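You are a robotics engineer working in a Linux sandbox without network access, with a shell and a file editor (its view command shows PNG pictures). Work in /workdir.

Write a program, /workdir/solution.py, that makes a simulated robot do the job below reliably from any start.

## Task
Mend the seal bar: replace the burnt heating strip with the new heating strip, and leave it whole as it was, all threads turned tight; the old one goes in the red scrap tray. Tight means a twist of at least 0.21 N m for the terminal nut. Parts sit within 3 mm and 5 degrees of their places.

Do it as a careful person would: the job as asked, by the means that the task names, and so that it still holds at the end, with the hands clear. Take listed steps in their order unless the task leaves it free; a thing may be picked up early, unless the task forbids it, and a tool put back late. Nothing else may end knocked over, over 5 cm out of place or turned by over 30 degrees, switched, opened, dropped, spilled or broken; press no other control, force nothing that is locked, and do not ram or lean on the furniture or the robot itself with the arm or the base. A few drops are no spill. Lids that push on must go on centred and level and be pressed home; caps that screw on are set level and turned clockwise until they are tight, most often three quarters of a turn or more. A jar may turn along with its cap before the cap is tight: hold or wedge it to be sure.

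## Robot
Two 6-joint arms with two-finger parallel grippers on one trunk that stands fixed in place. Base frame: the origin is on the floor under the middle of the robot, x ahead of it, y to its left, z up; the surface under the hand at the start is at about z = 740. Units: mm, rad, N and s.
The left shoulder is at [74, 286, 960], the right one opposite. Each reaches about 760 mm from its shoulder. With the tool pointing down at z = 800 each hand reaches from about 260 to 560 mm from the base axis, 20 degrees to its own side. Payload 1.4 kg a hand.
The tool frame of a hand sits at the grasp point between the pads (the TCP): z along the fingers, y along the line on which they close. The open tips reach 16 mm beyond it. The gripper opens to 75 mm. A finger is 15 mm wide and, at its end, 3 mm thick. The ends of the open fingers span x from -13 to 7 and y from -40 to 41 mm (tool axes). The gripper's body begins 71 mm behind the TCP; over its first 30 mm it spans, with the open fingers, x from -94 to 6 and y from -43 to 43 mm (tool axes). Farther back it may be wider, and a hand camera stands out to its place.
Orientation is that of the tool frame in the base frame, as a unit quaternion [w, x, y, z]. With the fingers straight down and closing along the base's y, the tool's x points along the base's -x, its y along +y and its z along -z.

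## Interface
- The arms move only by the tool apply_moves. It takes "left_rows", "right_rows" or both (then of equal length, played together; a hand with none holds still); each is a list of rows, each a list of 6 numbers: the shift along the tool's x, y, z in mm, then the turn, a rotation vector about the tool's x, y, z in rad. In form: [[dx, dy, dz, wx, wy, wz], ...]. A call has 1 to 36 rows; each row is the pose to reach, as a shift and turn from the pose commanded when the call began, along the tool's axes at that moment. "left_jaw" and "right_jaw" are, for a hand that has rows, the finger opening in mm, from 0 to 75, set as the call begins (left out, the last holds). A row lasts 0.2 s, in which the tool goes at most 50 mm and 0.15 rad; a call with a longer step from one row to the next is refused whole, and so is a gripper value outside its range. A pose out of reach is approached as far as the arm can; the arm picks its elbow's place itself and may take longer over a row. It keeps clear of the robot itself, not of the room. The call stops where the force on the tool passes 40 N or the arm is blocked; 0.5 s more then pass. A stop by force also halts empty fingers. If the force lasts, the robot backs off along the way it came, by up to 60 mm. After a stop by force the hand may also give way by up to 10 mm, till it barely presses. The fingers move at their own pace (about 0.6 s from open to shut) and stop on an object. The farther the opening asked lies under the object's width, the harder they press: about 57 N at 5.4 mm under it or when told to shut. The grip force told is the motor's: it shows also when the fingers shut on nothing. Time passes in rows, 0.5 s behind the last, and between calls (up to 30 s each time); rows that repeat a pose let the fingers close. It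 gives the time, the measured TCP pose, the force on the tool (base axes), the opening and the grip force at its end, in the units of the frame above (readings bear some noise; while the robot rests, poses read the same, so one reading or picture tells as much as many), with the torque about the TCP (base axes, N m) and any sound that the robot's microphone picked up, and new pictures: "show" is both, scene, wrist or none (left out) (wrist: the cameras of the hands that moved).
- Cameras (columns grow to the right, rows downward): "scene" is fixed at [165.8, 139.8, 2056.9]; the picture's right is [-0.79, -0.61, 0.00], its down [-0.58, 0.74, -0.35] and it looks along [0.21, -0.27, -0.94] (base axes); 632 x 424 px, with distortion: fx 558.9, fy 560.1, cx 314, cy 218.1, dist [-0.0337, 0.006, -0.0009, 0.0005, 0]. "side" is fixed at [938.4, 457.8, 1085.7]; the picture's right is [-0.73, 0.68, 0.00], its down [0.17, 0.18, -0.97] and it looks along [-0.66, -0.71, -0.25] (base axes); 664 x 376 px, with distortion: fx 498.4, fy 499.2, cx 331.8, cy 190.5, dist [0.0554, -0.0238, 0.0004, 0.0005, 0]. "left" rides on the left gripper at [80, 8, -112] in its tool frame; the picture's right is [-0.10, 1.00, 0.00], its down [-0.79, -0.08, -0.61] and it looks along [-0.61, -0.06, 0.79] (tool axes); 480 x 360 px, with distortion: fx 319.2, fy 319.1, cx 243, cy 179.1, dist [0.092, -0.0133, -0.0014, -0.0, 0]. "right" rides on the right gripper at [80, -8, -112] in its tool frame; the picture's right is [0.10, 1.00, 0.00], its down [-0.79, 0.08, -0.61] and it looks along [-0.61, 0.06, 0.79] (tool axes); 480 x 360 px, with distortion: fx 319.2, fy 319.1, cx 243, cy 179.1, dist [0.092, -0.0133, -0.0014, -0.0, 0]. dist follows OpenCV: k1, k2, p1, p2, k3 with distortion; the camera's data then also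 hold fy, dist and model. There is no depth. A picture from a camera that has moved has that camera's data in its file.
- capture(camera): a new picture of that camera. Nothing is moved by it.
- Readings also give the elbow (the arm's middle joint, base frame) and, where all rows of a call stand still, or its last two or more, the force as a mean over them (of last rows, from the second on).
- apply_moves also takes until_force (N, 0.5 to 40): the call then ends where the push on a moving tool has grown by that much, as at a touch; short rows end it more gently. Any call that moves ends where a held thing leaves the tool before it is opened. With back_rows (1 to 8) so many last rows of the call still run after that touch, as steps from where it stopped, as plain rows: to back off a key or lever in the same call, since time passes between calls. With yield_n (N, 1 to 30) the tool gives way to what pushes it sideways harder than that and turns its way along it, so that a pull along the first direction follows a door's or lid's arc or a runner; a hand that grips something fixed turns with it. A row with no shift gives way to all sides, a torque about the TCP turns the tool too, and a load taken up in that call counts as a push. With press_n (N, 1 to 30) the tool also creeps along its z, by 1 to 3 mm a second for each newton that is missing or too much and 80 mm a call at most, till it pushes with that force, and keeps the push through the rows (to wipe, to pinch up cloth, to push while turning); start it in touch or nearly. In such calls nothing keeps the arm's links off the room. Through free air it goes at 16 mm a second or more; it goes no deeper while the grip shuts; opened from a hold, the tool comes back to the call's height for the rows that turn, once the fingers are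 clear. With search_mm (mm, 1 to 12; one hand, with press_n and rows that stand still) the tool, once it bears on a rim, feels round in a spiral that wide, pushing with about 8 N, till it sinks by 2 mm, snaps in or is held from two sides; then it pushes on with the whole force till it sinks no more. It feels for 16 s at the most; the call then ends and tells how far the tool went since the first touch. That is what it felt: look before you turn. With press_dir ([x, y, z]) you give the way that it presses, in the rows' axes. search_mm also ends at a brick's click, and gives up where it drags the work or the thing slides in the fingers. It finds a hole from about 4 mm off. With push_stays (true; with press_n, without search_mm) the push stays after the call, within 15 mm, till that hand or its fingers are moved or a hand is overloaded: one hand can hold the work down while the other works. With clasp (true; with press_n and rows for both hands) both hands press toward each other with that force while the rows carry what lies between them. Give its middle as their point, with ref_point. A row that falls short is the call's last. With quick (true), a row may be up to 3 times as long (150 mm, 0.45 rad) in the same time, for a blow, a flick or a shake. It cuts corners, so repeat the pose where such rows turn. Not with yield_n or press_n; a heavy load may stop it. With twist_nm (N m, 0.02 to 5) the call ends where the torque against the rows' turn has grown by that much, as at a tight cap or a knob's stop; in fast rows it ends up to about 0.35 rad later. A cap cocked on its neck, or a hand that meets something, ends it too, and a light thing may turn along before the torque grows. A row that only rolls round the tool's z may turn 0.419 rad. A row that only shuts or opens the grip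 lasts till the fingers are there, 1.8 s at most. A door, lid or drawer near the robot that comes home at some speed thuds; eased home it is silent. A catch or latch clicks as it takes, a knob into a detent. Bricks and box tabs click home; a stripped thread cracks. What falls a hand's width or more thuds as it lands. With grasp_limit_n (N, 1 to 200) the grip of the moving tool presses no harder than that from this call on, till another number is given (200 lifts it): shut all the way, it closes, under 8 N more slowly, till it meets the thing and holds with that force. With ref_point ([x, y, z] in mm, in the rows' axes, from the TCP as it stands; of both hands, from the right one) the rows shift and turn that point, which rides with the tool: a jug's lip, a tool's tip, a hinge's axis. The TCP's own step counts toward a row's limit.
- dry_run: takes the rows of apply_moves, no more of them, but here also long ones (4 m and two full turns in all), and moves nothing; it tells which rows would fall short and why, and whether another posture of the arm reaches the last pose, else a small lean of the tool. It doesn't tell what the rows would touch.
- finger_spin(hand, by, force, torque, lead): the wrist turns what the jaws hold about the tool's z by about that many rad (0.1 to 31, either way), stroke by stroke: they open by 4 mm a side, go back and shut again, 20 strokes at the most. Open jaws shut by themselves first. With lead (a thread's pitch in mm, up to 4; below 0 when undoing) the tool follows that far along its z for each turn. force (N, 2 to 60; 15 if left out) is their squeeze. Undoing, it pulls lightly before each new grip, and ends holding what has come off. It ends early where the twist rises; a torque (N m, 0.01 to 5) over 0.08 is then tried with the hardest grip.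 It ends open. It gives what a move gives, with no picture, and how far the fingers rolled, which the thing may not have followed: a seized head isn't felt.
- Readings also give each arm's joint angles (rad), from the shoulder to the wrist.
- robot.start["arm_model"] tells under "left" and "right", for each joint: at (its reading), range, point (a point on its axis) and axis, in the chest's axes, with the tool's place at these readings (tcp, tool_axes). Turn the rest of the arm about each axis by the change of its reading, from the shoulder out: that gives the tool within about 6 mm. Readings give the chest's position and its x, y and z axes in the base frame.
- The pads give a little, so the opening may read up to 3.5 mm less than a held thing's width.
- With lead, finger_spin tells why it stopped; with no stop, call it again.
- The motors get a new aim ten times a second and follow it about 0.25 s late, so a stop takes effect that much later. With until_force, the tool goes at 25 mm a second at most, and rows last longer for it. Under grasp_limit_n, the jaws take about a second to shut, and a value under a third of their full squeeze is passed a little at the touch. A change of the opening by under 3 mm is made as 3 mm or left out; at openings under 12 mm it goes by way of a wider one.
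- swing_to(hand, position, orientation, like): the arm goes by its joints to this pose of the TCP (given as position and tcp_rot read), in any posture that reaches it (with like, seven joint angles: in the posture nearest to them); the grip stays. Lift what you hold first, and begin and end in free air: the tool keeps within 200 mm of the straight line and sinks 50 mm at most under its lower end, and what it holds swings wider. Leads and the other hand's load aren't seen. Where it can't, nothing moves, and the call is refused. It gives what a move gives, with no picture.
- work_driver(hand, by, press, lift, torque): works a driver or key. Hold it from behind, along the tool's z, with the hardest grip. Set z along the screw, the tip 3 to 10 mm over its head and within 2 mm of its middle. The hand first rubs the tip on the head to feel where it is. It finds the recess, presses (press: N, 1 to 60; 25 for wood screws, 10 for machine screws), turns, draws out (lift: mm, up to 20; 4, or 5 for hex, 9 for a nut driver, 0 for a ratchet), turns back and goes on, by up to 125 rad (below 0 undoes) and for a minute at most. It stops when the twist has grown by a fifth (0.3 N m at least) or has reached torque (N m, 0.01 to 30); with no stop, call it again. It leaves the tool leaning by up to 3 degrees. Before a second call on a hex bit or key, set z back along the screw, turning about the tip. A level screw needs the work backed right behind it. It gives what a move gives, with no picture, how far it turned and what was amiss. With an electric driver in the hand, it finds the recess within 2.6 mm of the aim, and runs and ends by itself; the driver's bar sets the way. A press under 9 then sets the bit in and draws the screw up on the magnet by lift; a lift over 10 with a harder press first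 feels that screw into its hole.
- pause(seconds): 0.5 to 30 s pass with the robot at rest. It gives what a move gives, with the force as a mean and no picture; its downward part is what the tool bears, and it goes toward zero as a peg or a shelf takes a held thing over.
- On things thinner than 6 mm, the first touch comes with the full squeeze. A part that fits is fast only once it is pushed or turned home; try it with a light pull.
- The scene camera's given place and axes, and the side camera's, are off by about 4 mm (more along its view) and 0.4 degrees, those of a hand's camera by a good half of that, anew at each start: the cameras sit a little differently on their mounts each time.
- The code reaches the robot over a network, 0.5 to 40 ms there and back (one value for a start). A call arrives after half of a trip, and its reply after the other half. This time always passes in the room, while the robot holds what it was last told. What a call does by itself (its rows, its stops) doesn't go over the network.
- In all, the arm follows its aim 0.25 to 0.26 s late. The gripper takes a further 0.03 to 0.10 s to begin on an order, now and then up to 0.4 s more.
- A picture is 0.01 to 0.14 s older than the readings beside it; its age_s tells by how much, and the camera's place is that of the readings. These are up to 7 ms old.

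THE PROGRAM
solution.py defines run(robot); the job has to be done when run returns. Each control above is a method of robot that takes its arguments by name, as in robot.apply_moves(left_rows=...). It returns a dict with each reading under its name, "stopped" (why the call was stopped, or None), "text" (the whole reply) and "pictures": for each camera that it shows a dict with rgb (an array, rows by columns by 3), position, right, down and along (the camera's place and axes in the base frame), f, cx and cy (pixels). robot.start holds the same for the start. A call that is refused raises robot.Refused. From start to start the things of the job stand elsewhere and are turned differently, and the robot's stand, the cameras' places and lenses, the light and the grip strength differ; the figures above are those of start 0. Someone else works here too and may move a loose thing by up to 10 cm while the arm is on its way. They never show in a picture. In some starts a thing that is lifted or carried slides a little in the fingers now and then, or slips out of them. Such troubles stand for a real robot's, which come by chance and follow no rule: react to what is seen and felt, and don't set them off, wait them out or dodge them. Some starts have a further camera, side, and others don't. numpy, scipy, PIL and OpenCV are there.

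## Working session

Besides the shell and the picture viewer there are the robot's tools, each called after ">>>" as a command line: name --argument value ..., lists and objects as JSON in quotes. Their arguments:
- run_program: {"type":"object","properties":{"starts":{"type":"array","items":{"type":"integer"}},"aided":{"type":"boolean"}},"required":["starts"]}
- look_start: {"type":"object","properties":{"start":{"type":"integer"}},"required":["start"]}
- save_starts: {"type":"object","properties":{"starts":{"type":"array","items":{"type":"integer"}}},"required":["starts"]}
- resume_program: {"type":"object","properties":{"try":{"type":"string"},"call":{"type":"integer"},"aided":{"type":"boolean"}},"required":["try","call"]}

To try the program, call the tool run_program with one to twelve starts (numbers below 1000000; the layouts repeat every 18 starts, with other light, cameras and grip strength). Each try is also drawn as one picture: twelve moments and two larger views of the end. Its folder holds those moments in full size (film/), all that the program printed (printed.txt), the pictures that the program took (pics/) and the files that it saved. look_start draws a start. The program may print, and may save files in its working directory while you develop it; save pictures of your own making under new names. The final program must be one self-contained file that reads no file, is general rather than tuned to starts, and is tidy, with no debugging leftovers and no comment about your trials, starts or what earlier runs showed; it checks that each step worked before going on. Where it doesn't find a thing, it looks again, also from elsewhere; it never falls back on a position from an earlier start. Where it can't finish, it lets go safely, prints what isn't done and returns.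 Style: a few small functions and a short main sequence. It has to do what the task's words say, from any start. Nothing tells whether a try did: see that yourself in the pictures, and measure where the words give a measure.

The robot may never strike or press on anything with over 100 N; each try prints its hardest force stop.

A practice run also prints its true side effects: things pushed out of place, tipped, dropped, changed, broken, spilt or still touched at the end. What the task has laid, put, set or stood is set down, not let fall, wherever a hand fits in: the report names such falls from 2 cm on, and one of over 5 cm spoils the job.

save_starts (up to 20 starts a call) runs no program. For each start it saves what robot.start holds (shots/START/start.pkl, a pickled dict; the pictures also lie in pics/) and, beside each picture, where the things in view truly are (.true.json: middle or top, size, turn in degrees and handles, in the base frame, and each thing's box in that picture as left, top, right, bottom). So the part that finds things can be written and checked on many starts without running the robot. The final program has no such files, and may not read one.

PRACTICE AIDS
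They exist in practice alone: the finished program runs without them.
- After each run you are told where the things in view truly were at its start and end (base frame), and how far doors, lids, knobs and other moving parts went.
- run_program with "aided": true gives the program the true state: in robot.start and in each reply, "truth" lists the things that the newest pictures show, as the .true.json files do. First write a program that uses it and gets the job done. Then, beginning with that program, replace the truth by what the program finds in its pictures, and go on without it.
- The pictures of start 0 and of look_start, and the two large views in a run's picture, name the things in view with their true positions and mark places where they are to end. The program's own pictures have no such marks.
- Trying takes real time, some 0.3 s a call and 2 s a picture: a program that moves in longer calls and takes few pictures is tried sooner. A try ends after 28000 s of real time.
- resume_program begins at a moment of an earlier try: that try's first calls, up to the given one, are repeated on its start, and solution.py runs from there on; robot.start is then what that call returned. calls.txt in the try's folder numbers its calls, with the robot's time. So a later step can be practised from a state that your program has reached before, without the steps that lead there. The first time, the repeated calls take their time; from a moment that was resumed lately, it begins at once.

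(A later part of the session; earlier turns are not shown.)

```bash
cd /workdir; sed -n 1,440p dev/main.py
```

```text
"""Replaces the burnt heating strip of a seal bar.

Every part is known as a small solid model. The scene camera finds the parts roughly. The hand cameras then lay the
models' outlines on their pictures, which tells where a part is, how it sits in the fingers and how far the arm's own
readings are off. Poses are 4 x 4 matrices; lengths are in mm and angles in rad.
"""
from contextlib import suppress
from itertools import chain, product

import cv2
import numpy as np
from numpy.linalg import inv, norm
from scipy.linalg import block_diag
from scipy.ndimage import distance_transform_edt, label
from scipy.spatial import ConvexHull
from scipy.spatial.transform import Rotation

TABLE = 740.0       # height of the bench
BEAM = (185, 880)   # the beam that bears the arms, with some room round it, ends at this x and z
STUD = 158.0        # the two studs stand this far from the middle of the bar
STUD_TOP = 65.0     # heights over the bench: the top of a stud,
SHANK = 54.0        # the shoulder under its thread
CARRY = 90.0        # and the level at which things are carried
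CELL = 3.0          # grain of the map of the bench
MAP = np.mgrid[60:820:CELL, -640:500:CELL].transpose(1, 2, 0)
LEANS = np.radians([0, 12, 22, 30, 38, 45])    # of the hand at work,
TILTS = np.radians(np.linspace(-30, 48, 6))    # and when it turns a fallen part over
NUT_TURNS = 6.0     # turns between a tight nut and a free one, at 1 mm a turn
SEEN = 0.33         # share of its outline by which a part counts as seen,
CLEAR = 0.47        # and as seen clearly
TIGHT = 0.38        # twist (N m) to be read at a tight nut; it includes the friction of the wrist
ATTEMPTS = 6
TAPS = [0.85 * k ** 0.5 * np.array([np.cos(2.4 * k), np.sin(2.4 * k)]) for k in range(28)]    # where to feel for a stud


class Mishap(Exception):
    """A step did not work out."""


# ---------------------------------------------------------------- poses

def pose(p=(0, 0, 0), turn=(0, 0, 0)):
    T = np.eye(4)
    T[:3, :3] = turn if np.shape(turn) == (3, 3) else Rotation.from_rotvec(turn).as_matrix()
    T[:3, 3] = p
    return T


def flat(x=0.0, y=0.0, z=0.0, yaw=0.0):
    c, s = np.cos(yaw), np.sin(yaw)
    return np.array([[c, -s, 0, x], [s, c, 0, y], [0, 0, 1, z], [0, 0, 0, 1.0]])


def pinch(p, heading=0.0, lean=0.0):
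    """The tool pose with the fingertips at p, pointing down and leaning so that they point towards the heading."""
    return flat(*p, heading) @ pose(turn=(0, np.pi - lean, 0)) @ flat(1.2 - 6.1 * lean, 0, -14.7)


def gap(A, B):
    """The shift and turn that lead from pose B to pose A."""
    return np.r_[A[:3, 3] - B[:3, 3], Rotation.from_matrix(A[:3, :3] @ B[:3, :3].T).as_rotvec()]


def nudge(T, v):
    return pose(T[:3, 3] + v[:3], Rotation.from_rotvec(v[3:]).as_matrix() @ T[:3, :3])


def up(T, height):
    return flat(z=height) @ T


def carry(T, points):
    return np.asarray(points, float) @ T[:3, :3].T + T[:3, 3]


def unit(v):
    return v / (norm(v, axis=-1, keepdims=True) + 1e-12)


def levered(v):
    """Maps a small motion about one point to the same motion about the point v away."""
    return np.block([[np.eye(3), np.cross(np.eye(3), v).T], [np.zeros((3, 3)), np.eye(3)]])


def cell_of(p):
    return tuple(np.clip(np.rint((p[:2] - MAP[0, 0]) / CELL), 0, np.array(MAP.shape[:2]) - 1).astype(int))


def leeway(*sigma):
    """The covariance of a pose, from three deviations in mm and three in degrees."""
    return np.diag(np.square(np.multiply(sigma, [1, 1, 1, *[np.pi / 180] * 3]))) + 1e-12 * np.eye(6)


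def loose(mm, degrees):
    return leeway(mm, mm, 0.1, 0, 0, degrees)


# ---------------------------------------------------------------- models

GREEN, STEEL, BRASS, BLACK = (105, 135, 115), (150, 150, 150), (140, 105, 25), (35, 36, 38)
TAN, MICA, BURNT, BROWN, RED = (145, 105, 62), (170, 155, 120), (70, 50, 42), (62, 36, 28), (130, 35, 35)
PLATE = (151, 151, 151)
FLANKS = {BRASS: (90, 85, 25), PLATE: GREEN}    # upright faces of metal mirror the bench


def tone(colour):
    return np.log(np.add(colour, 20.0))


class Solid:
    """A convex body, with points along its edges (place, step to the next one, normals of both faces)."""

    def __init__(self, corners, colour, spacing=3.0):
        hull = ConvexHull(corners)
        self.corners, self.planes = hull.points[hull.vertices], np.unique(hull.equations.round(6), axis=0)
        self.tones = tone(np.where(np.abs(self.planes[:, 2:3]) > 0.5, colour, FLANKS.get(colour, colour)))
        rows = []
        for (i, k), j in np.ndenumerate(hull.neighbors):
            n1, n2 = hull.equations[[i, j], :3]
            if spacing and i < j and n1 @ n2 < 0.9999:
                a, b = hull.points[np.delete(hull.simplices[i], k)]
                count = int(norm(b - a) / spacing) + 1
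                rows += [[a + (b - a) * (s + 0.5) / count, (b - a) / count, n1, n2] for s in range(count)]
        self.edges = np.reshape(rows, (-1, 4, 3))


def box(x, y, z, colour, spacing=3.0):
    return Solid([(a, b, c) for a in x for b in y for c in z], colour, spacing)


def disc(x, radius, z, colour):
    turns = np.linspace(0, 2 * np.pi, 32 if radius > 6 else 16, endpoint=False)
    return Solid([(x + radius * np.cos(a), radius * np.sin(a), c) for a in turns for c in z], colour, 2.0)


def finger(side):
    """Only the tip has edges to be looked for; the rest just hides things."""
    cuts = [(14.7, -7, 0, 2.7), (-8, -26.4, 0.3, 6.7), (-45, -64, 0.3, 21), (-70, -94, -2, 30)]
    rings = [[(x, side * y, z) for x in (4.6, back) for y in (inner, outer)] for z, back, inner, outer in cuts]
    return [Solid(rings[k] + rings[k + 1], BLACK, 0 if k else 1.5) for k in range(3)]


ENDS = (1, -1)
FINGERS = {side: finger(side) for side in ENDS}
PALM = [box((-94, 6), (-70, 70), (-100, -60), BLACK, 0)]
JIG = [box((-189.7, 189.7), (-33.5, 33.5), (0, 4), PLATE, 5)] + [
    box(np.multiply(a, x), np.multiply(b, y), (4, 18.7), STEEL)
    for a in ENDS for b in ENDS for x, y in (((161.5, 179), (19.5, 25.1)), ((179, 184.2), (2.5, 25.1)))]
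BAR = [box((-175, 175), (-15.8, 15.8), (4, 26), STEEL, 4), box((-148, 148), (-3.5, 3.5), (26, 36), BROWN, 4)] + [
    disc(a * STUD, *rest) for a in ENDS
    for rest in ((10, (26, 36), BROWN), (2.95, (36, STUD_TOP), STEEL))]
EYELETS = [disc(a * STUD, 11, (0.5, 3.6), BRASS) for a in ENDS]
NEW_STRIP, OLD_STRIP = ([box((-148.5, 148.5), (-7, 7), (0, 4), colour, 4)] + EYELETS for colour in (MICA, BURNT))
COVER = [box((-144, 144), (-10.9, 10.9), (13, 16), TAN)] + [box((-144, 144), (a * 8, a * 10.9), (0, 13), TAN) for a in ENDS]
CLAMP = [box((-13, 13), (-13, 13), (0, 14), BLACK, 2), box((13, 26), (-13, 13), (3.5, 14), BLACK, 2),
         disc(0, 3.7, (-0.02, 14.02), (8, 8, 8))]
NUT = [disc(0, 14.04, (5, 16), BRASS), disc(0, 7, (0, 5), BRASS), disc(0, 3.4, (-0.02, 16.02), (55, 52, 20))]
REST = [box((-102, 102), (-13, 13), (0, 3), PLATE, 5)] + [box((a * 102, a * 118), (-50, 50), (0, 14), PLATE) for a in ENDS]
TRAY = [box((-186, 186), (-39, 39), (0, 4), RED, 0)] + [    # only the outside of its rim shows as an edge
    box(np.multiply(a, x), np.multiply(a, y), z, RED, spacing) for a in ENDS for x, y, z, spacing in (
        ((-186, 186), (35, 41.5), (0, 24), 0), ((-176, 176), (41, 41.8), (22, 24), 5),
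        ((183, 189), (-38, 38), (0, 24), 0), ((188.5, 189.3), (-28, 28), (22, 24), 3))]


class Part:
    """A thing and its place. `turns` are the yaws at which it looks the same, `falls` the other ways in which it can
    lie, `span` its length and width between the fingers, `grips` the points and headings at which the fingertips may
    hold it, `core` the point by which it is turned over, `seat` its place on the bar, `rims` the levels at which it may
    catch on the way there and `tail` the distance to the end of a long part."""

    def __init__(self, name, solids, place=None, turns=2, falls=(), span=(0, 0), grips=(), core=(0, 0, 0),
                 seat=np.eye(4), rims=(), tail=0.0):
        self.name, self.solids, self.place = name, solids, place
        self.span, self.grips, self.core, self.seat, self.tail = span, grips, core, seat, tail
        self.rims = np.subtract(rims, seat[2, 3])
        self.turns = [flat(yaw=2 * np.pi * k / turns) for k in range(turns)]
        self.rests = [pose(turn=np.radians((roll, pitch, 0))) for roll, pitch in ((0, 0), *falls)]
        self.lay = self.refuge = None     # where it last lay, and where it can be set down
        self.lost = self.astray = False   # whether it has to be found anew, and whether it may lie askew on something

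    def moved(self, motion):
        return Part(self.name, self.solids, motion @ self.place)

    def corners(self):
        return carry(self.place, np.concatenate([solid.corners for solid in self.solids]))

    def width(self, grip):
        return norm(self.span * grip[:2, 1])

    def resting(self, place, level):
        """The place, raised or lowered till the part touches the level."""
        return up(place, level - self.moved(place @ inv(self.place)).corners()[:, 2].min())

    def fallen(self):
        return self.astray or self.place[2, 2] < 0.999


# ---------------------------------------------------------------- seeing

class View:
    """A picture and the place of its camera."""

    def __init__(self, pic, place=None):
        self.pic, self.rgb, self.f, self.slopes = pic, pic["rgb"].astype(np.float32), pic["f"], {}
        axes = Rotation.from_matrix(np.column_stack([pic["right"], pic["down"], pic["along"]])).as_matrix()
        self.place = pose(pic["position"], axes) if place is None else place

    def pixels(self, xy):
        k1, k2, p1, p2, k3 = self.pic.get("dist", np.zeros(5))
        x, y = xy[..., 0], xy[..., 1]
        r2 = np.minimum(x * x + y * y, 1.5)
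        k = 1 + r2 * (k1 + r2 * (k2 + r2 * k3))
        u = x * k + 2 * p1 * x * y + p2 * (r2 + 2 * x * x)
        v = y * k + 2 * p2 * x * y + p1 * (r2 + 2 * y * y)
        return np.stack([self.f * u + self.pic["cx"], self.pic.get("fy", self.f) * v + self.pic["cy"]], -1)

    def shows(self, xy):
        px = self.pixels(xy)
        return ((px > 3) & (px < np.array(self.rgb.shape[1::-1]) - 4)).all(-1)

    def sample(self, image, xy):
        return cv2.remap(image, self.pixels(xy).astype(np.float32), None, cv2.INTER_LINEAR)

    def slope(self, blur):
        """The colour gradients along columns and rows, relative to the brightness round about."""
        if blur not in self.slopes:
            smooth = cv2.GaussianBlur(self.rgb, (0, 0), blur)
            level = cv2.GaussianBlur(self.rgb, (0, 0), 3 + 1.5 * blur) + 0.18 * self.rgb.mean()
            gain = 2.5 * np.hypot(blur, 1.0) / 8
            self.slopes[blur] = [cv2.Sobel(smooth, cv2.CV_32F, *d) * gain / level for d in ((1, 0), (0, 1))]
        return self.slopes[blur]

    def from_above(self, z):
        """The picture laid out on the map at the level z, in tones relative to the bench's green; nan where unseen."""
        c = carry(inv(self.place), np.insert(MAP, 2, z, axis=2))
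        xy = c[..., :2] / np.maximum(c[..., 2:], 1)
        rgb, shown = self.sample(cv2.GaussianBlur(self.rgb, (0, 0), 0.7), xy), self.shows(xy)
        greenness = 3 * rgb[..., 1] - 2 * rgb[..., 0] - rgb[..., 2]
        bench = np.median(rgb[shown & (greenness >= np.percentile(greenness[shown], 80))], axis=0)
        return np.where(shown[..., None], tone(rgb * np.divide(GREEN, bench)) - tone(GREEN), np.nan)


def cast(camera, parts, xy):
    """The depth, tone and normal of what the rays through xy meet first."""
    rays = np.c_[xy, np.ones(len(xy))]
    depth, tones, normal = np.full(len(xy), 1e5), np.tile(tone(GREEN), (len(xy), 1)), np.zeros((len(xy), 3))
    for part in parts:
        T = inv(camera) @ part.place
        for solid in part.solids:
            c, hit = carry(T, solid.corners), np.arange(len(xy))
            if c[:, 2].min() > 1:
                span = c[:, :2] / c[:, 2:]
                hit = np.flatnonzero(((xy >= span.min(0)) & (xy <= span.max(0))).all(1))
            n = solid.planes[:, :3] @ T[:3, :3].T
            rate = rays[hit] @ n.T + 1e-12
            t = (n @ T[:3, 3] - solid.planes[:, 3]) / rate
            entries = np.where(rate < 0, t, -np.inf)
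            enter = entries.max(1)
            good = (enter < np.where(rate > 0, t, np.inf).min(1)) & (enter > 0) & (enter < depth[hit])
            hit, face = hit[good], entries.argmax(1)[good]
            depth[hit], tones[hit], normal[hit] = enter[good], solid.tones[face], n[face]
    return depth, tones, normal


class Outline:
    """The points on the edges of the movers that a view should show, with the change of colour expected at each."""

    def __init__(self, view, movers, others):
        rows = []
        for part in movers:
            T = inv(view.place) @ part.place
            rows.append(np.concatenate([solid.edges for solid in part.solids]) @ T[:3, :3].T)
            rows[-1][:, 0] += T[:3, 3]
        P, along, n1, n2 = np.concatenate(rows).transpose(1, 0, 2)
        front1, front2 = (P * n1).sum(1) < 0, (P * n2).sum(1) < 0
        keep = np.where((n1 * n2).sum(1) < 0.85, front1 | front2, front1 != front2) & (P[:, 2] > 30)
        keep[keep] = view.shows(P[keep, :2] / P[keep, 2:])
        P, along = P[keep], along[keep]
        xy = P[:, :2] / P[:, 2:]
        step = (along[:, :2] - xy * along[:, 2:]) / P[:, 2:] * view.f
        across = unit(step[:, ::-1] * [1, -1])
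        rays = np.concatenate([xy + across * s / view.f for s in (0, -1.5, 1.5)])
        depth, tones, normal = (np.split(a, 3) for a in cast(view.place, movers + others, rays))
        change = tones[2] - tones[1]
        keep = (depth[0] > P[:, 2] - 0.3) & (change.any(1) | (norm(np.cross(normal[1], normal[2]), axis=1) > 0.7))
        brighter = change.mean(1, keepdims=True)
        unsure = np.abs(brighter) < 0.45    # gloss and shade may make either side the brighter one
        seek, either = unit(change - np.where(unsure, 1, 0.8) * brighter), 0.6 * unsure[:, 0]
        contrast = 0.6 * (seek * change).sum(1) + 0.2 * either
        weight = np.minimum(norm(step, axis=1) / 5, 1) * np.minimum(contrast / 0.25, 1)
        self.view, self.P, self.xy, self.across, self.weight = view, P[keep], xy[keep], across[keep], weight[keep]
        self.seek, self.either = np.float32(seek / contrast[:, None])[keep], np.float32(either / contrast)[keep]

    def match(self, xy, blur, pick=slice(None)):
        """How much of the expected change the picture has at xy (guesses by points by 2)."""
        across = np.float32(self.across[pick])
        slope = sum(self.view.sample(image, xy) * across[:, [k]] for k, image in enumerate(self.view.slope(blur)))
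        return np.einsum("hnc,nc->hn", slope, self.seek[pick]) + np.abs(slope @ np.full(3, 1 / 3, "f")) * self.either[pick]

    def motion(self, frame):
        """How the points move in the picture with shifts along and turns about the axes of the frame."""
        F = inv(self.view.place) @ frame
        axes, lever = F[:3, :3].T, self.P - F[:3, 3]
        d = np.stack([np.broadcast_to(a, lever.shape) for a in axes] + [np.cross(a, lever) for a in axes])
        return (d[..., :2] - self.xy * d[..., 2:]) / self.P[:, 2:]

    def measure(self, reach):
        """For each point, the pixels to the nearest fitting edge of the picture and how clear that edge is."""
        s = np.arange(-reach, reach + 0.1, 0.5)
        r = self.match(self.xy + s[:, None, None] * self.across / self.view.f, 0.7)
        peak = (r[1:-1] >= r[:-2]) & (r[1:-1] > r[2:])
        worth = np.where(peak, np.tanh(r[1:-1]), 0) * np.exp(-1.1 * (s[1:-1, None] / reach) ** 2)
        k, i = worth.argmax(0) + 1, np.arange(len(self.xy))
        a, b, c = r[k - 1, i], r[k, i], r[k + 1, i]
        offset = s[k] + 0.25 * np.clip((a - c) / np.minimum(a - 2 * b + c, -1e-6), -1, 1)
        return offset, np.where(worth.max(0) > 0, np.clip(1.5 * np.tanh(b) - 0.3, 0, 1), 0)

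    def guess(self, frame, root, tries):
        """The best of many random motions, refined on ever sharper pictures."""
        rng = np.random.default_rng(0)
        pick = rng.permutation(len(self.P))[:250]
        J, weight = np.tensordot(root.T, self.motion(frame)[:, pick], 1), self.weight[pick]
        pull = (J * self.across[pick]).sum(2) * self.view.f
        guesses = np.r_[np.zeros((1, 6)), rng.normal(size=(tries, 6)) * 1.2]
        for blur, scatter in ((3, 5), (3, 3), (3, 2), (1.5, 1.5), (1.5, 1), (1.5, 0.7), (0.7, 0.5), (0.7, 0.5)):
            r = np.tanh(np.maximum(self.match(self.xy[pick] + np.tensordot(guesses, J, 1), blur, pick), -0.2))
            score = r @ weight / weight.sum() - (0.003 + 0.6 / self.weight.sum()) * (guesses ** 2).sum(1)
            best = guesses[np.argsort(-score)[:30]]
            spread = np.linalg.cholesky(inv(pull @ pull.T / len(pick) * 4 / scatter ** 2 + np.eye(6) * 5 / scatter))
            guesses = np.r_[best, np.repeat(best, 15, 0) + rng.normal(size=(450, 6)) @ spread.T]
        return root @ best[0]


def fit(view, movers, others, frame, doubt, tries=600):
    """Lays the outline of the movers on the picture, within the doubt about their pose along the axes of the frame.
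    Gives the motion that does it, the share of the outline that was found and what that tells about the pose."""
    x, prior = np.zeros(6), inv(doubt)
    for reach in [0, 0] * (tries > 0) + [4, 3, 2.5, 2.5]:
        motion, here = frame @ pose(x[:3], x[3:]) @ inv(frame), frame @ pose(x[:3])
        outline = Outline(view, [part.moved(motion) for part in movers], others)
        if outline.weight.sum() < 6:
            return np.eye(4), 0.0, np.zeros((6, 6))
        if not reach:
            x += outline.guess(here, np.linalg.cholesky(doubt) * (0.4 if x.any() else 1), tries)
            continue
        offset, clear = outline.measure(reach)
        J, step = (outline.motion(here) * outline.across).sum(2).T * view.f, np.zeros(6)
        for _ in range(6):
            w = outline.weight * clear / (1 + ((offset - J @ step) / (reach / 4)) ** 2)
            info = J.T @ (J * w[:, None])
            step = np.linalg.solve(info + prior, J.T @ (w * offset) - prior @ x)
        x += step
    share = outline.weight @ (clear * (np.abs(offset - J @ step) < 1.2)) / (outline.weight.sum() + 2)
    return frame @ pose(x[:3], x[3:]) @ inv(frame), share, info


def wary_fit(view, movers, others, frame, narrow, wide, margin):
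    """The fit within the narrow doubt, unless one within the wide doubt finds more of the outline by the margin."""
    near = fit(view, movers, others, frame, narrow, 1000)
    far = fit(view, movers, others, frame, wide, 3000) if near[1] + margin < 0.8 else near
    return far if far[1] > near[1] + margin else near


def likely_places(view, movers, allowed):
    """Some places for the first mover, in the allowed cells of the map, at which a drawing of all the movers is most
    like the picture; each comes with its likeness."""
    origin = movers[0].place[:3, 3]
    corners = np.concatenate([part.corners() for part in movers])
    size = int(norm(corners - origin, axis=1).max() / CELL) + 6
    grid = (np.indices((2 * size + 1,) * 2) - size) * CELL
    depth, tones, _ = cast(pose(origin + [0, 0, 5000], (np.pi, 0, 0)), movers, grid.reshape(2, -1).T * [1, -1] / 5000)
    empty, by_hue = (depth > 1e4).reshape(grid.shape[1:]), np.eye(3) - 0.2
    drawing = np.dstack([(tones - tone(GREEN)).reshape(*empty.shape, 3) @ by_hue, distance_transform_edt(empty) < 3])
    drawing = cv2.GaussianBlur(np.float32(drawing), (0, 0), 0.7)
    seen = np.nan_to_num(view.from_above(origin[2] + 5000 - np.median(depth[depth < 1e4]))) @ by_hue
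    seen = np.float32(np.dstack([seen, (seen ** 2).sum(2)]))
    best, yaws = np.zeros((2, *MAP.shape[:2]))
    for yaw in np.arange(-np.pi / len(movers[0].turns), np.pi / len(movers[0].turns), 2.0 / size):
        turned = cv2.warpAffine(drawing, cv2.getRotationMatrix2D((size, size), np.degrees(yaw), 1), empty.shape)
        sums = [cv2.filter2D(seen[..., k], -1, turned[..., k]) for k in range(4)]
        likeness = allowed * 2 * sum(sums[:3]) / (sums[3] + (turned[..., :3] ** 2).sum())
        yaws[likeness > best], best = yaw, np.maximum(best, likeness)
    for _ in range(4):
        cell = np.unravel_index(best.argmax(), best.shape)
        if best[cell] > 0.35:
            yield best[cell], flat(*MAP[cell], 0, yaws[cell]) @ flat(*-origin[:2]) @ movers[0].place
        best[norm(MAP - MAP[cell], axis=2) < 20] = 0


def search(view, movers, others, allowed):
    """Motions that bring the movers to where the picture seems to show them, each with how surely it does."""
    for likeness, place in likely_places(view, movers, allowed):
        ray = carry(inv(view.place), place[:3, 3])
        nearer = cast(view.place, others, ray[None, :2] / ray[2])[0][0] / ray[2]
        for scale in [1] + [nearer] * int(movers[0].lost and nearer < 1):    # a lost part may lie on top of something
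            place[:3, 3] = carry(view.place, ray * scale)
            rough = place @ inv(movers[0].place)
            fine, share, _ = fit(view, [part.moved(rough) for part in movers], others, pose(place[:3, 3]), loose(6, 1.5))
            yield (likeness + share) / 2, fine @ rough


# ---------------------------------------------------------------- the arms

class Errors:
    """Learns from sightings how far a hand truly is from where it is read. It is a Gaussian process over the offsets
    of the joints, their sag under the hand's weight, an offset of the whole stand and one of the tool. The joints'
    offsets also change with the posture and partly with each move."""
    FIXED = np.r_[np.radians([0.6, 0.6, 0.6, 2.5, 1.5, 3.3]), np.radians([0, 0.15, 0.15, 0.7, 0.5, 0.5]),
                  10, 10, 3, np.radians([0.6, 0.6, 0.3]), 2, 2, 2.5, np.radians([0.25, 0.25, 0.25])] ** 2
    BY_POSTURE = np.r_[np.radians([0.13, 0.15, 0.08, 0.12, 0.2, 0.2]), np.zeros(18)] ** 2
    PASSING = np.r_[np.radians([0.13, 0.07, 0.04, 0.06, 0.06, 0.06]), np.zeros(18)] ** 2

    def __init__(self):
        self.states, self.errors, self.noises = [np.zeros((0, 6)), np.zeros(0), np.zeros((0, 6, 24))], [], []
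        self.inverse, self.weights = np.zeros((0, 0)), np.zeros(0)

    def kinship(self, a, b):
        apart = ((a[0][:, None] - b[0]) ** 2).sum(2)[..., None]
        fresh = 0.7 ** np.abs(a[1][:, None] - b[1])[..., None]
        shared = self.FIXED + self.BY_POSTURE * np.exp(-apart) + self.PASSING * np.exp(-10 * apart) * fresh
        blocks = (a[2][:, None] * shared[:, :, None]) @ b[2].transpose(0, 2, 1)
        return blocks.transpose(0, 2, 1, 3).reshape(6 * len(a[0]), 6 * len(b[0]))

    def mean(self, state):
        return self.kinship(state, self.states) @ self.weights

    def doubt(self, state):
        k = self.kinship(state, self.states)
        return self.kinship(state, state) - k @ self.inverse @ k.T

    def learn(self, state, error, noise):
        self.states = [np.concatenate(pair)[-120:] for pair in zip(self.states, state)]
        self.errors, self.noises = [*self.errors, error][-120:], [*self.noises, noise][-120:]
        self.inverse = inv(self.kinship(self.states, self.states) + block_diag(*self.noises))
        self.weights = self.inverse @ np.concatenate(self.errors)


class Arm:
    """One arm. Its goals are true poses of the tool; it allows for the errors of its readings and for friction."""
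    JOINTS = [0, 1, 3, 4, 5, 6]
```

```bash
cd /workdir; sed -n 440,860p dev/main.py
```

```text
    JOINTS = [0, 1, 3, 4, 5, 6]
    PLAY = 0.003    # backlash of the first joint

    def __init__(self, robot, side, waiting):
        start, model = robot.start, robot.start["arm_model"][side]
        chest = pose(start["chest position"], Rotation.from_matrix(np.transpose(start["chest axes"])).as_matrix())
        self.robot, self.side, self.waiting = robot, side, waiting
        self.zero, self.limits, axes, points = (np.array(model[k])[self.JOINTS] for k in ("at", "range", "axis", "point"))
        self.axes, self.points = unit(axes @ chest[:3, :3].T), carry(chest, points)
        self.tool = chest @ pose(model["tcp"], Rotation.from_matrix(np.transpose(model["tool_axes"])).as_matrix())
        self.errors, self.moves, self.bias, self.link = Errors(), 0, np.zeros(6), self.zero[0]
        self.load = self.width = self.hold = self.gripped = self.aside = self.view = None
        self.aim = self.read(start)
        self.mount = inv(self.where()) @ View(start["pictures"][side]).place

    def chain(self, q):
        """The tool's pose as read at the joint angles q, and its Jacobian."""
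        T, axes, points = np.eye(4), [], []
        for axis, point, R in zip(self.axes, self.points, Rotation.from_rotvec(self.axes * (q - self.zero)[:, None]).as_matrix()):
            axes.append(T[:3, :3] @ axis)
            points.append(carry(T, point))
            T = T @ pose(point - R @ point, R)
        T = T @ self.tool
        return T, np.c_[np.cross(axes, T[:3, 3] - np.array(points)), axes].T

    def solve(self, goal, q, rounds=30):
        """Joint angles near q at which the tool is read at the goal, and by how much they miss it."""
        scale = np.array([1, 1, 1, 200, 200, 200.0])
        for _ in range(rounds):
            T, J = self.chain(q)
            miss, J = gap(goal, T) * scale, J * scale[:, None]
            if norm(miss) < 0.02:
                break
            step = np.linalg.solve(J.T @ J + 9 * np.eye(6), J.T @ miss)
            q = np.clip(q + step * min(1, 0.5 / np.abs(step).max()), *self.limits.T)
            q[2] = max(q[2], 0.3)
        return q, norm(miss)

    def bearing(self, p):
        return np.arctan2(p[1] - self.points[0, 1], p[0] - self.points[0, 0])

    def strain(self, T, heights):
        """How badly a pose of the tool suits the arm: stretched, twisted, near the robot or near other things."""
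        corners = carry(T, [(97, 0, -111), (6, 50, -70), (6, -50, -70), (-94, 35, -56), (-94, -35, -56)])
        bearing = self.bearing(T[:3, 3])
        backwards = (flat(yaw=-bearing) @ T)[1, 1] < -0.3
        far = norm(carry(T, (0, 0, -200))[:2] - self.points[0, :2]) > 540
        room = min(norm(corners[0, :2] - self.points[0, :2]) - 80, (corners[:, ::2] - BEAM).max(1).min())
        if backwards or far or room < 0 or T[0, 3] < BEAM[0] + 15:
            return np.inf
        q, miss = self.solve(T, np.array([bearing * self.axes[0, 2], 0.6, 1.4, 1.0, np.pi / 2, 0]), 12)
        if miss > 0.5 or (np.abs(q[:, None] - self.limits) < 0.17).any():
            return np.inf
        cramped = any(p[2] < heights[cell_of(p)] + 5 for p in corners)
        close = max(0, 1 - room / 30) ** 2 * 2 + (max(0, 260 - T[0, 3]) / 70) ** 2
        return 6 * max(0, 1.2 - q[2]) ** 2 + 0.15 * q[5] ** 2 + close + 3 * cramped

    def effort(self, T, heights):
        """The strain of working at a pose and of hovering over it."""
        strain = self.strain(T, heights)
        return strain if strain == np.inf else strain + 0.3 * min(15, self.strain(up(T, TABLE + CARRY + 25 - T[2, 3]), heights))

    def read(self, reply):
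        """Takes in the readings of a reply and gives the angles of the motors."""
        def get(name):
            return np.array(reply[f"{self.side}_{name}"], float)
        T = pose(get("position"), Rotation.from_quat(np.roll(get("tcp_rot"), -1)).as_matrix())
        motors = self.solve(T, get("joint angles")[self.JOINTS])[0]
        self.link = np.clip(self.link, motors[0] - self.PLAY, motors[0] + self.PLAY)
        self.q, self.opening, self.twist = np.r_[self.link, motors[1:]], float(get("opening")), get("moment")[2]
        self.place_load()
        return motors

    def state(self, q):
        """The posture, the count of moves and how each source of error moves the tool."""
        T, J = self.chain(q)
        weight = (levered(T[:3, :3] @ (-5, 0, -110)) @ J)[2] / 100
        sources = np.c_[J, J * weight, levered(T[:3, 3] - [400, 0, TABLE]), block_diag(T[:3, :3], T[:3, :3])]
        return q[None], np.array([self.moves]), sources[None]

    def where(self):
        return nudge(self.chain(self.q)[0], self.errors.mean(self.state(self.q)))

    def place_load(self):
        if self.load:
            self.load.place = self.where() @ self.hold

    def holds(self):
        return self.load is not None and abs(self.opening - self.width) < 4

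    def unload(self, place):
        """Notes that the load now rests at the place, and gives it."""
        part, self.load = self.load, None
        part.place, part.astray = place, False
        return part

    def holding(self, place, z=0.0, spot=(0, 0), rise=0.0, sway=0.0):
        """The pose of the tool that has the load z over a place and at a spot along that place's axes. The far end of a
        long load is higher by `rise` and to the side by `sway`."""
        tail = self.load.tail
        turn = np.array([0, -rise, sway]) / (2 * tail or np.inf)
        return up(place, z) @ pose((spot[0] - tail, spot[1], 0), turn) @ flat(tail) @ inv(self.hold)

    def hand(self):
        T = self.where()
        return [Part("finger", FINGERS[s], T @ flat(y=s * self.opening / 2)) for s in ENDS] + [Part("palm", PALM, T)]

    def track(self, goals, pace):
        """The joint angles along a way through the goals that curves round the shoulder."""
        T, q, path, shoulder = self.where(), self.q, [], self.points[0]
        for goal in goals:
            a, b, v = self.bearing(T[:3, 3]), self.bearing(goal[:3, 3]), gap(goal, T)
            start, end = inv(flat(*shoulder, a)) @ T, inv(flat(*shoulder, b)) @ goal
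            count = int(max(norm(v[:3]) / pace, norm(v[3:]) / 0.14)) + 1
            for k in np.arange(1, count + 1) / count:
                point = flat(*shoulder, a + (b - a) * k) @ nudge(start, gap(end, start) * k)
                for _ in range(2):
                    q, miss = self.solve(nudge(point, -self.errors.mean(self.state(q))), q)
                if miss > 25:
                    raise Mishap(f"the {self.side} arm cannot reach its goal")
                path.append(q)
            T = goal
        return path

    def led(self, path):
        """Adds to each joint the lead that its friction asks for."""
        reach = norm(self.where()[:2, 3] - self.points[0, :2])
        slack = np.array([6.5, 3 + 0.025 * reach, 7, 5, 5.7, 5.3]) * 1e-3
        lead, aims = np.clip(self.aim - self.bias - self.q, -slack, slack), []
        for before, q in zip([self.q] + path, path):
            lead = np.clip(lead + (q - before) / 0.0015 * slack, -slack, slack)
            aims.append(q + lead + self.bias)
        return aims

    def split(self, a, b):
        v = gap(self.chain(a)[0], self.chain(b)[0])
        if norm(v[:3]) < 48 and norm(v[3:]) < 0.148:
            return [b]
        return self.split(a, (a + b) / 2) + self.split((a + b) / 2, b)

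    def send(self, aims, **options):
        """Plays the aims of the joints as rows. Gives why they were stopped, if they were."""
        while aims:
            steps = [q for a, b in zip([self.aim] + aims, aims) for q in self.split(a, b)]
            back, batch, aims = inv(self.chain(self.aim)[0]), steps[:36], steps[36:]
            rows = [gap(back @ self.chain(q)[0], np.eye(4)).round(7).tolist() for q in batch]
            reply = self.robot.apply_moves(**{f"{self.side}_rows": rows}, **options)
            short = reply["stopped"] or "out of reach" in reply["text"]    # the robot then aims at where it has got to
            for q in [] if short else batch:
                self.link = np.clip(self.link, q[0] - 2 * self.PLAY, q[0] + 2 * self.PLAY)
            self.moves += 1
            motors = self.read(reply)
            self.aim = motors if short else batch[-1]
            if reply["stopped"]:
                return reply["stopped"]
        return None

    def move(self, *goals, pace=35.0, jaw=None, twist=None):
        """Sets the fingers, if asked to, and then passes through the goals. Only a given twist may cut that short."""
        path, options = self.track(goals, pace), {}
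        if jaw is not None:
            options[f"{self.side}_jaw"] = float(jaw)
        if twist:
            options["twist_nm"] = twist
        stopped = self.send([self.aim] * (jaw is not None) + self.led(path), **options)
        if stopped and not twist:
            raise Mishap(stopped)
        return path

    def goto(self, *goals, **options):
        """A move through free air, from which the arm also learns how it sags."""
        before = self.q
        target = self.move(*goals, **options)[-1]
        self.bias += 0.2 * np.clip(target - self.q, -0.006, 0.006) * (np.abs(self.q - before) > 0.004)

    def rise(self, pace=20.0):
        """Straight up, till the fingertips or what they hold can pass over everything on the bench."""
        lowest = self.load.corners()[:, 2].min() if self.load else self.where()[2, 3] - 15
        if lowest < TABLE + CARRY - 5:
            self.move(up(self.where(), TABLE + CARRY - lowest), pace=pace)

    def folded(self, bearing):
        return flat(*self.points[0, :2], 0, bearing) @ pinch((190, 0, TABLE + 250))

    def tuck(self, aside=0.0):
        """Folds the arm up near its shoulder, out of the way of the other arm and of the scene camera."""
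        self.rise()
        bearing = self.waiting - aside * np.sign(self.points[0, 1])
        self.goto(self.folded(self.bearing(self.where()[:3, 3])), self.folded(bearing), pace=45)
        self.aside = aside

    def picture(self):
        """Takes a picture by the hand's camera. The fingertips in the first one tell how the camera sits."""
        self.view = View(self.robot.capture(camera=self.side)["pictures"][self.side], self.where() @ self.mount)
        if not self.errors.errors:
            T, hand = self.where(), self.hand()
            frame = pose(self.view.place[:3, 3], T[:3, :3])
            motion, share, _ = fit(self.view, hand[:2], hand[2:], frame, leeway(2.5, 2.5, 2.5, 0, 0, 0))
            if share > 0.35:
                self.mount = inv(motion @ T) @ self.view.place
                self.view.place = T @ self.mount

    def doubt(self):
        return 2 * self.errors.doubt(self.state(self.q)) + leeway(0.5, 0.5, 0.5, 0.15, 0.15, 0.15)

    def learn(self, seen, info, doubt):
        """Takes in the pose at which the tool was seen, given a doubt about the things that showed it."""
        noise = 2 * inv(info + inv(leeway(50, 50, 50, 10, 10, 10))) + leeway(0.18, 0.18, 0.18, 0.08, 0.08, 0.08)
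        self.errors.learn(self.state(self.q), gap(seen, self.chain(self.q)[0]), noise + doubt)
        self.place_load()
        self.view.place = self.where() @ self.mount

    def orient(self, firm, slack, others):
        """Corrects the arm by the firm parts in the last picture; the slack ones help to find them. Tells whether they
        were seen clearly."""
        T, others, doubt = self.where(), others + self.hand(), self.doubt()
        wide = 6 * doubt + leeway(2, 2, 2, 0.7, 0.7, 0.7) if self.errors.errors else doubt
        rough, share, _ = wary_fit(self.view, firm + slack, others, pose(T[:3, 3]), doubt, wide, 0.04)
        firm, slack = ([part.moved(rough) for part in parts] for parts in (firm, slack))
        fine, sure, info = fit(self.view, firm, slack + others, pose((rough @ T)[:3, 3]), leeway(3, 3, 3, 1, 1, 1), 0)
        clear = min(share, sure) > SEEN and max(share, sure) > CLEAR
        if clear:
            self.learn(inv(fine @ rough) @ T, info, 0)
        return clear

    def sight(self, movers, others, doubt, tries=600, least=SEEN):
        """Fits standing parts to the last picture and shares the misfit out between the arm's error and the parts'
        place. Gives the motion that corrects that place, or None if the picture does not show them."""
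        T, place = self.where(), movers[0].place
        there, back = levered(place[:3, 3] - T[:3, 3]), levered(T[:3, 3] - place[:3, 3])
        both = doubt + there @ self.doubt() @ there.T
        motion, share, info = fit(self.view, movers, others + self.hand(), pose(place[:3, 3]), both, tries)
        if share < least:
            return None
        self.learn(nudge(T, -back @ gap(motion @ place, place)), there.T @ info @ there, back @ doubt @ back.T)
        free = np.diag(doubt) > np.diag(leeway(0.2, 0.2, 0.2, 0.01, 0.01, 0.01))
        return nudge(place, gap(self.where() @ inv(T) @ motion @ place, place) * free) @ inv(place)

    def sight_load(self, others):
        """Finds how the load sits in the fingers; it may have slid. The pitch of a long load does not show."""
        T, others = self.where(), others + self.hand()
        if not self.holds():
            raise Mishap(f"the {self.load.name} has left the fingers")
        self.load.place = T @ self.gripped
        firm, slid = leeway(1, 0.4, 0.5, 0.4, 0.4, 0.4), leeway(3, 0.4, 5, 0.5, 0.5 if self.load.tail else 5, 0.5)
        pads = T @ flat(z=12)
        motion, share, _ = wary_fit(self.view, [self.load], others, pads, firm, slid, 0.15)
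        if share > SEEN:
            self.hold = inv(T) @ motion @ self.load.place
            if norm(gap(motion @ pads, pads)[:3]) > 3:
                self.gripped = self.hold
        self.place_load()


# ---------------------------------------------------------------- the bench

class Bench:
    """What is on the bench, and what the arms can do with it."""

    def __init__(self, robot):
        self.robot, self.arms = robot, [Arm(robot, "left", 0.0), Arm(robot, "right", -1.45)]
        self.jig, self.bar = Part("jig", JIG), Part("seal bar", BAR)
        self.tray, self.rest = Part("scrap tray", TRAY), Part("strip rest", REST)
        self.new = Part("new strip", NEW_STRIP, span=(338, 14), grips=[((-134, 0, -4), 0)],
                        seat=flat(z=36), rims=(STUD_TOP, SHANK), tail=STUD)
        self.old = Part("burnt strip", OLD_STRIP, span=(338, 14), grips=[((x, 0, -3), 0) for x in (-40, 40, 100)],
                        seat=flat(z=36), tail=STUD)
        self.cover = Part("cover", COVER, falls=[(90, 0), (-90, 0), (180, 0)], span=(288, 22), grips=[((-120, 0, 4), 0)],
                          core=(0, 0, 8), seat=flat(z=27), rims=[40], tail=144)
        self.clamps = [Part("end clamp", CLAMP, turns=1, falls=[(90, 0), (-90, 0), (180, 0), (0, -90)], span=(39, 26),
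                            grips=[((2, 0, 4), 0), ((2, 0, 4), np.pi)], core=(6.5, 0, 7),
                            seat=flat(end * STUD, 0, 40, np.pi * (end > 0)), rims=(STUD_TOP, SHANK)) for end in ENDS]
        self.nuts = [Part("terminal nut", NUT, turns=12, falls=[(0, 35), (0, 90), (0, 180)], span=(28, 28),
                          grips=[((0, 0, 6.5), 0)], core=(0, 0, 10.5),
                          seat=flat(end * STUD, 0, SHANK), rims=[STUD_TOP]) for end in ENDS]
        self.mounted = [self.bar, self.old, self.cover, *self.clamps, *self.nuts]
        self.parts, self.strange = [], np.zeros(MAP.shape[:2])
        self.attempt, self.dice = 0, np.random.default_rng(0)

    def but(self, *parts):
        return [part for part in self.parts if part not in parts]

    def whim(self):
        """A random cost that makes a step go another way after it has failed twice."""
        return 0.6 * max(0, self.attempt - 1) * self.dice.random()

    def heights(self, *ignored):
        """For each cell of the map, the top of the highest thing within 30 mm; unknown things count as tall."""
        top = TABLE + 100.0 * self.strange
        for part in self.but(*ignored):
            for solid in part.solids:
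                corners, inside = carry(part.place, solid.corners), np.zeros(top.shape, np.uint8)
                cv2.fillConvexPoly(inside, cv2.convexHull(np.int32([cell_of(c)[::-1] for c in corners])), 1)
                top = np.maximum(top, inside * corners[:, 2].max())
        return cv2.dilate(top, cv2.getStructuringElement(cv2.MORPH_ELLIPSE, (2 * int(30 / CELL) + 1,) * 2))

    def tops(self, points, ignored):
        """The height of whatever stands at each of the points."""
        depth = cast(pose((0, 0, TABLE + 5e4), (np.pi, 0, 0)), self.but(ignored), points[:, :2] * (1, -1) / 5e4)[0]
        return TABLE + np.maximum(0, 5e4 - depth)

    def spots(self, part):
        """The places at which a part can lie on a free patch of the bench."""
        room = distance_transform_edt(np.pad(self.heights(part)[1:-1, 1:-1] == TABLE, 1)) * CELL > (3 if part.tail else 14)
        spots = [flat(*p, TABLE, k * np.pi / 8) for p in MAP[::10, ::10][room[::10, ::10]] for k in range(16)]
        line = np.outer(np.linspace(-part.tail, part.tail, 7 if part.tail else 1), (1, 0, 0))
        return [spot for spot in spots if all(room[cell_of(p)] for p in carry(spot, line))]

    # ------------------------------------------------------------ looking

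    def overviews(self):
        """Pictures of the whole bench by the scene camera: with the idle arms tucked away, and with them elsewhere."""
        for aside in (0.0, 0.7, 0.0):
            for arm in self.arms:
                if not arm.load and arm.aside != aside:
                    arm.tuck(aside)
            yield View(self.robot.capture(camera="scene")["pictures"]["scene"])

    def find(self, movers, near=None, view=None, least=0.55):
        """Finds parts anywhere on the bench, or within reach of a place, and gives the picture that showed them.
        A lost part has to bear a closer look."""
        first, places, others = movers[0], [part.place for part in movers], self.but(*movers)
        allowed = MAP[..., 0] > 0 if near is None else norm(MAP - near[:2, 3], axis=2) < 150
        for view in chain([view] if view else [], self.overviews()):
            for worth, motion in sorted(search(view, movers, others, allowed), key=lambda found: -found[0]):
                twins = [p for p in others if p.name == first.name and norm((motion @ places[0] - p.place)[:2, 3]) < 20]
                if worth > least and not twins:
                    with suppress(Mishap):
                        for part in movers:
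                            part.place = motion @ part.place
                        if first.lost:
                            self.examine(first)
                        self.parts = others + movers
                        return view
                    first.place, first.lost = places[0], True
        raise Mishap(f"the {first.name} is not to be seen")

    def survey(self):
        for part in self.mounted:
            part.place = up(part.seat, TABLE)
        self.jig.place, self.tray.place, self.rest.place, self.new.place = (flat(z=TABLE + z) for z in (0, 0, 0, 14))
        view = self.find([self.jig, *self.mounted])
        view = self.find([self.tray], view=view)
        view = self.find([self.new], view=view)
        view = self.find([self.rest], self.new.place, view)
        tones = cv2.medianBlur(np.float32(np.nan_to_num(view.from_above(TABLE), nan=-9)), 3)
        green = (np.abs(tones - tones.mean(2, keepdims=True)).max(2) < 0.07) & (np.abs(tones.mean(2) + 0.1) < 0.5)
        self.strange = cv2.morphologyEx(np.uint8(~green & (self.heights() == TABLE)), cv2.MORPH_OPEN, np.ones((3, 3)))

    def look(self, arm, *targets):
        """Takes a picture by the hand, and by it corrects the arm, the bar, the targets and the load. Tells whether the
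        bar was seen clearly."""
        arm.picture()
        firm = [part for part in self.mounted if part is self.bar or part in self.nuts and part not in targets]
        slack = [part for part in self.mounted if part not in firm and (part.tail or part not in targets)]
        clear = arm.orient([self.jig, *firm], slack, self.but(self.jig, *firm, *slack))
        if not arm.errors.errors:
            raise Mishap(f"the {arm.side} hand does not see the jig")
        if clear:
            centred = self.jig.place @ inv(self.bar.place)    # the bar has a little play in its jig
            motion = arm.sight([part.moved(centred) for part in firm], self.but(*firm), loose(0.8, 0.3), 0, CLEAR)
            for part in self.mounted if motion is not None else []:
                part.place = motion @ centred @ part.place
        for part in targets:
            swivels = np.arange(-8, 10) * np.pi / 9 if part in self.clamps and part in self.mounted else ()
            self.pin(arm, part, self.doubt(part), [self.bar.place @ part.seat @ flat(yaw=yaw) for yaw in swivels])
            if part in self.mounted:
                part.place[2, 3] = max(part.place[2, 3], TABLE + part.seat[2, 3])
        if arm.load:
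            arm.sight_load(self.but(arm.load))
        return clear

    def doubt(self, part, mm=4):
        if part in self.mounted and part in self.nuts:
            return leeway(0.5, 0.5, 2, 0, 0, 0)
        if part.astray:
            axes = block_diag(np.eye(3), part.place[:3, :3])
            return axes @ leeway(mm, mm, mm / 2, 8, *((3, 1.5) if part.tail else (8, 8))) @ axes.T
        return loose(1.5 if part in self.mounted else mm, 10 if part in self.clamps + self.nuts else 0.7)

    def pin(self, arm, part, doubt, guesses=(), least=SEEN):
        """Corrects the place of a part by the hand's last picture, starting from the best of the guesses, if any."""
        def worth(T):
            share = fit(arm.view, [Part(part.name, part.solids, T)], self.but(part) + arm.hand(), pose(T[:3, 3]), doubt)[1]
            return share - 0.03 * norm(gap(T, part.place)[3:])

        part.place = max(guesses, default=part.place, key=worth)
        motion = arm.sight([part], self.but(part), doubt, 600, least)
        part.lost = motion is None
        if part.lost:
            raise Mishap(f"the {part.name} is not seen at its place")
        part.place = motion @ part.place

    def vantages(self, arms, part, points, away):
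        """Arms and their poses for a look at one of some points of a part, the best first. It shows best from its side,
        except for the end of a long one."""
        def cost(arm, T):
            endwise = 0 if part.tail else 1 - abs(T[:3, 1] @ part.place[:3, 0])
            return arm.strain(T, heights) + endwise + 0.6 * (arm.aside is not None) + self.whim()

        heights = self.heights()
        views = [(arm, pinch(p, arm.bearing(p) + h, lean) @ flat(30, 0, -away))
                 for arm, p, h, lean in product(arms, carry(part.place, points), np.linspace(-1.2, 1.2, 5), LEANS[:4])]
        return sorted(views, key=lambda view: cost(*view))

    def peer(self, part, points):
        """Looks from some way off at one of some points of a part. Gives the arm."""
        arm, T = self.vantages(self.arms, part, points, 100)[0]
        self.use(arm, T[:3, 3])
        arm.goto(T, jaw=45)
        self.look(arm)
        return arm

    def examine(self, part):
        """Finds how a part lies that may have fallen over or onto something."""
        for _ in range(2):
            arm = self.peer(part, [np.add(part.core, (0.85 * end * part.tail, 0, 0)) for end in ENDS])
            below = self.tops(carry(part.place, np.concatenate([solid.edges[:, 0] for solid in part.solids])), part)
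            levels = np.unique(np.percentile(below, (10, 60, 97), method="nearest").round())
            middle = flat(*carry(part.place, part.core)[:2], 0, np.arctan2(*part.place[1::-1, 0]))
            ways = [middle @ flat(yaw=k * np.pi / 12) @ rest @ pose(-np.array(part.core))
```

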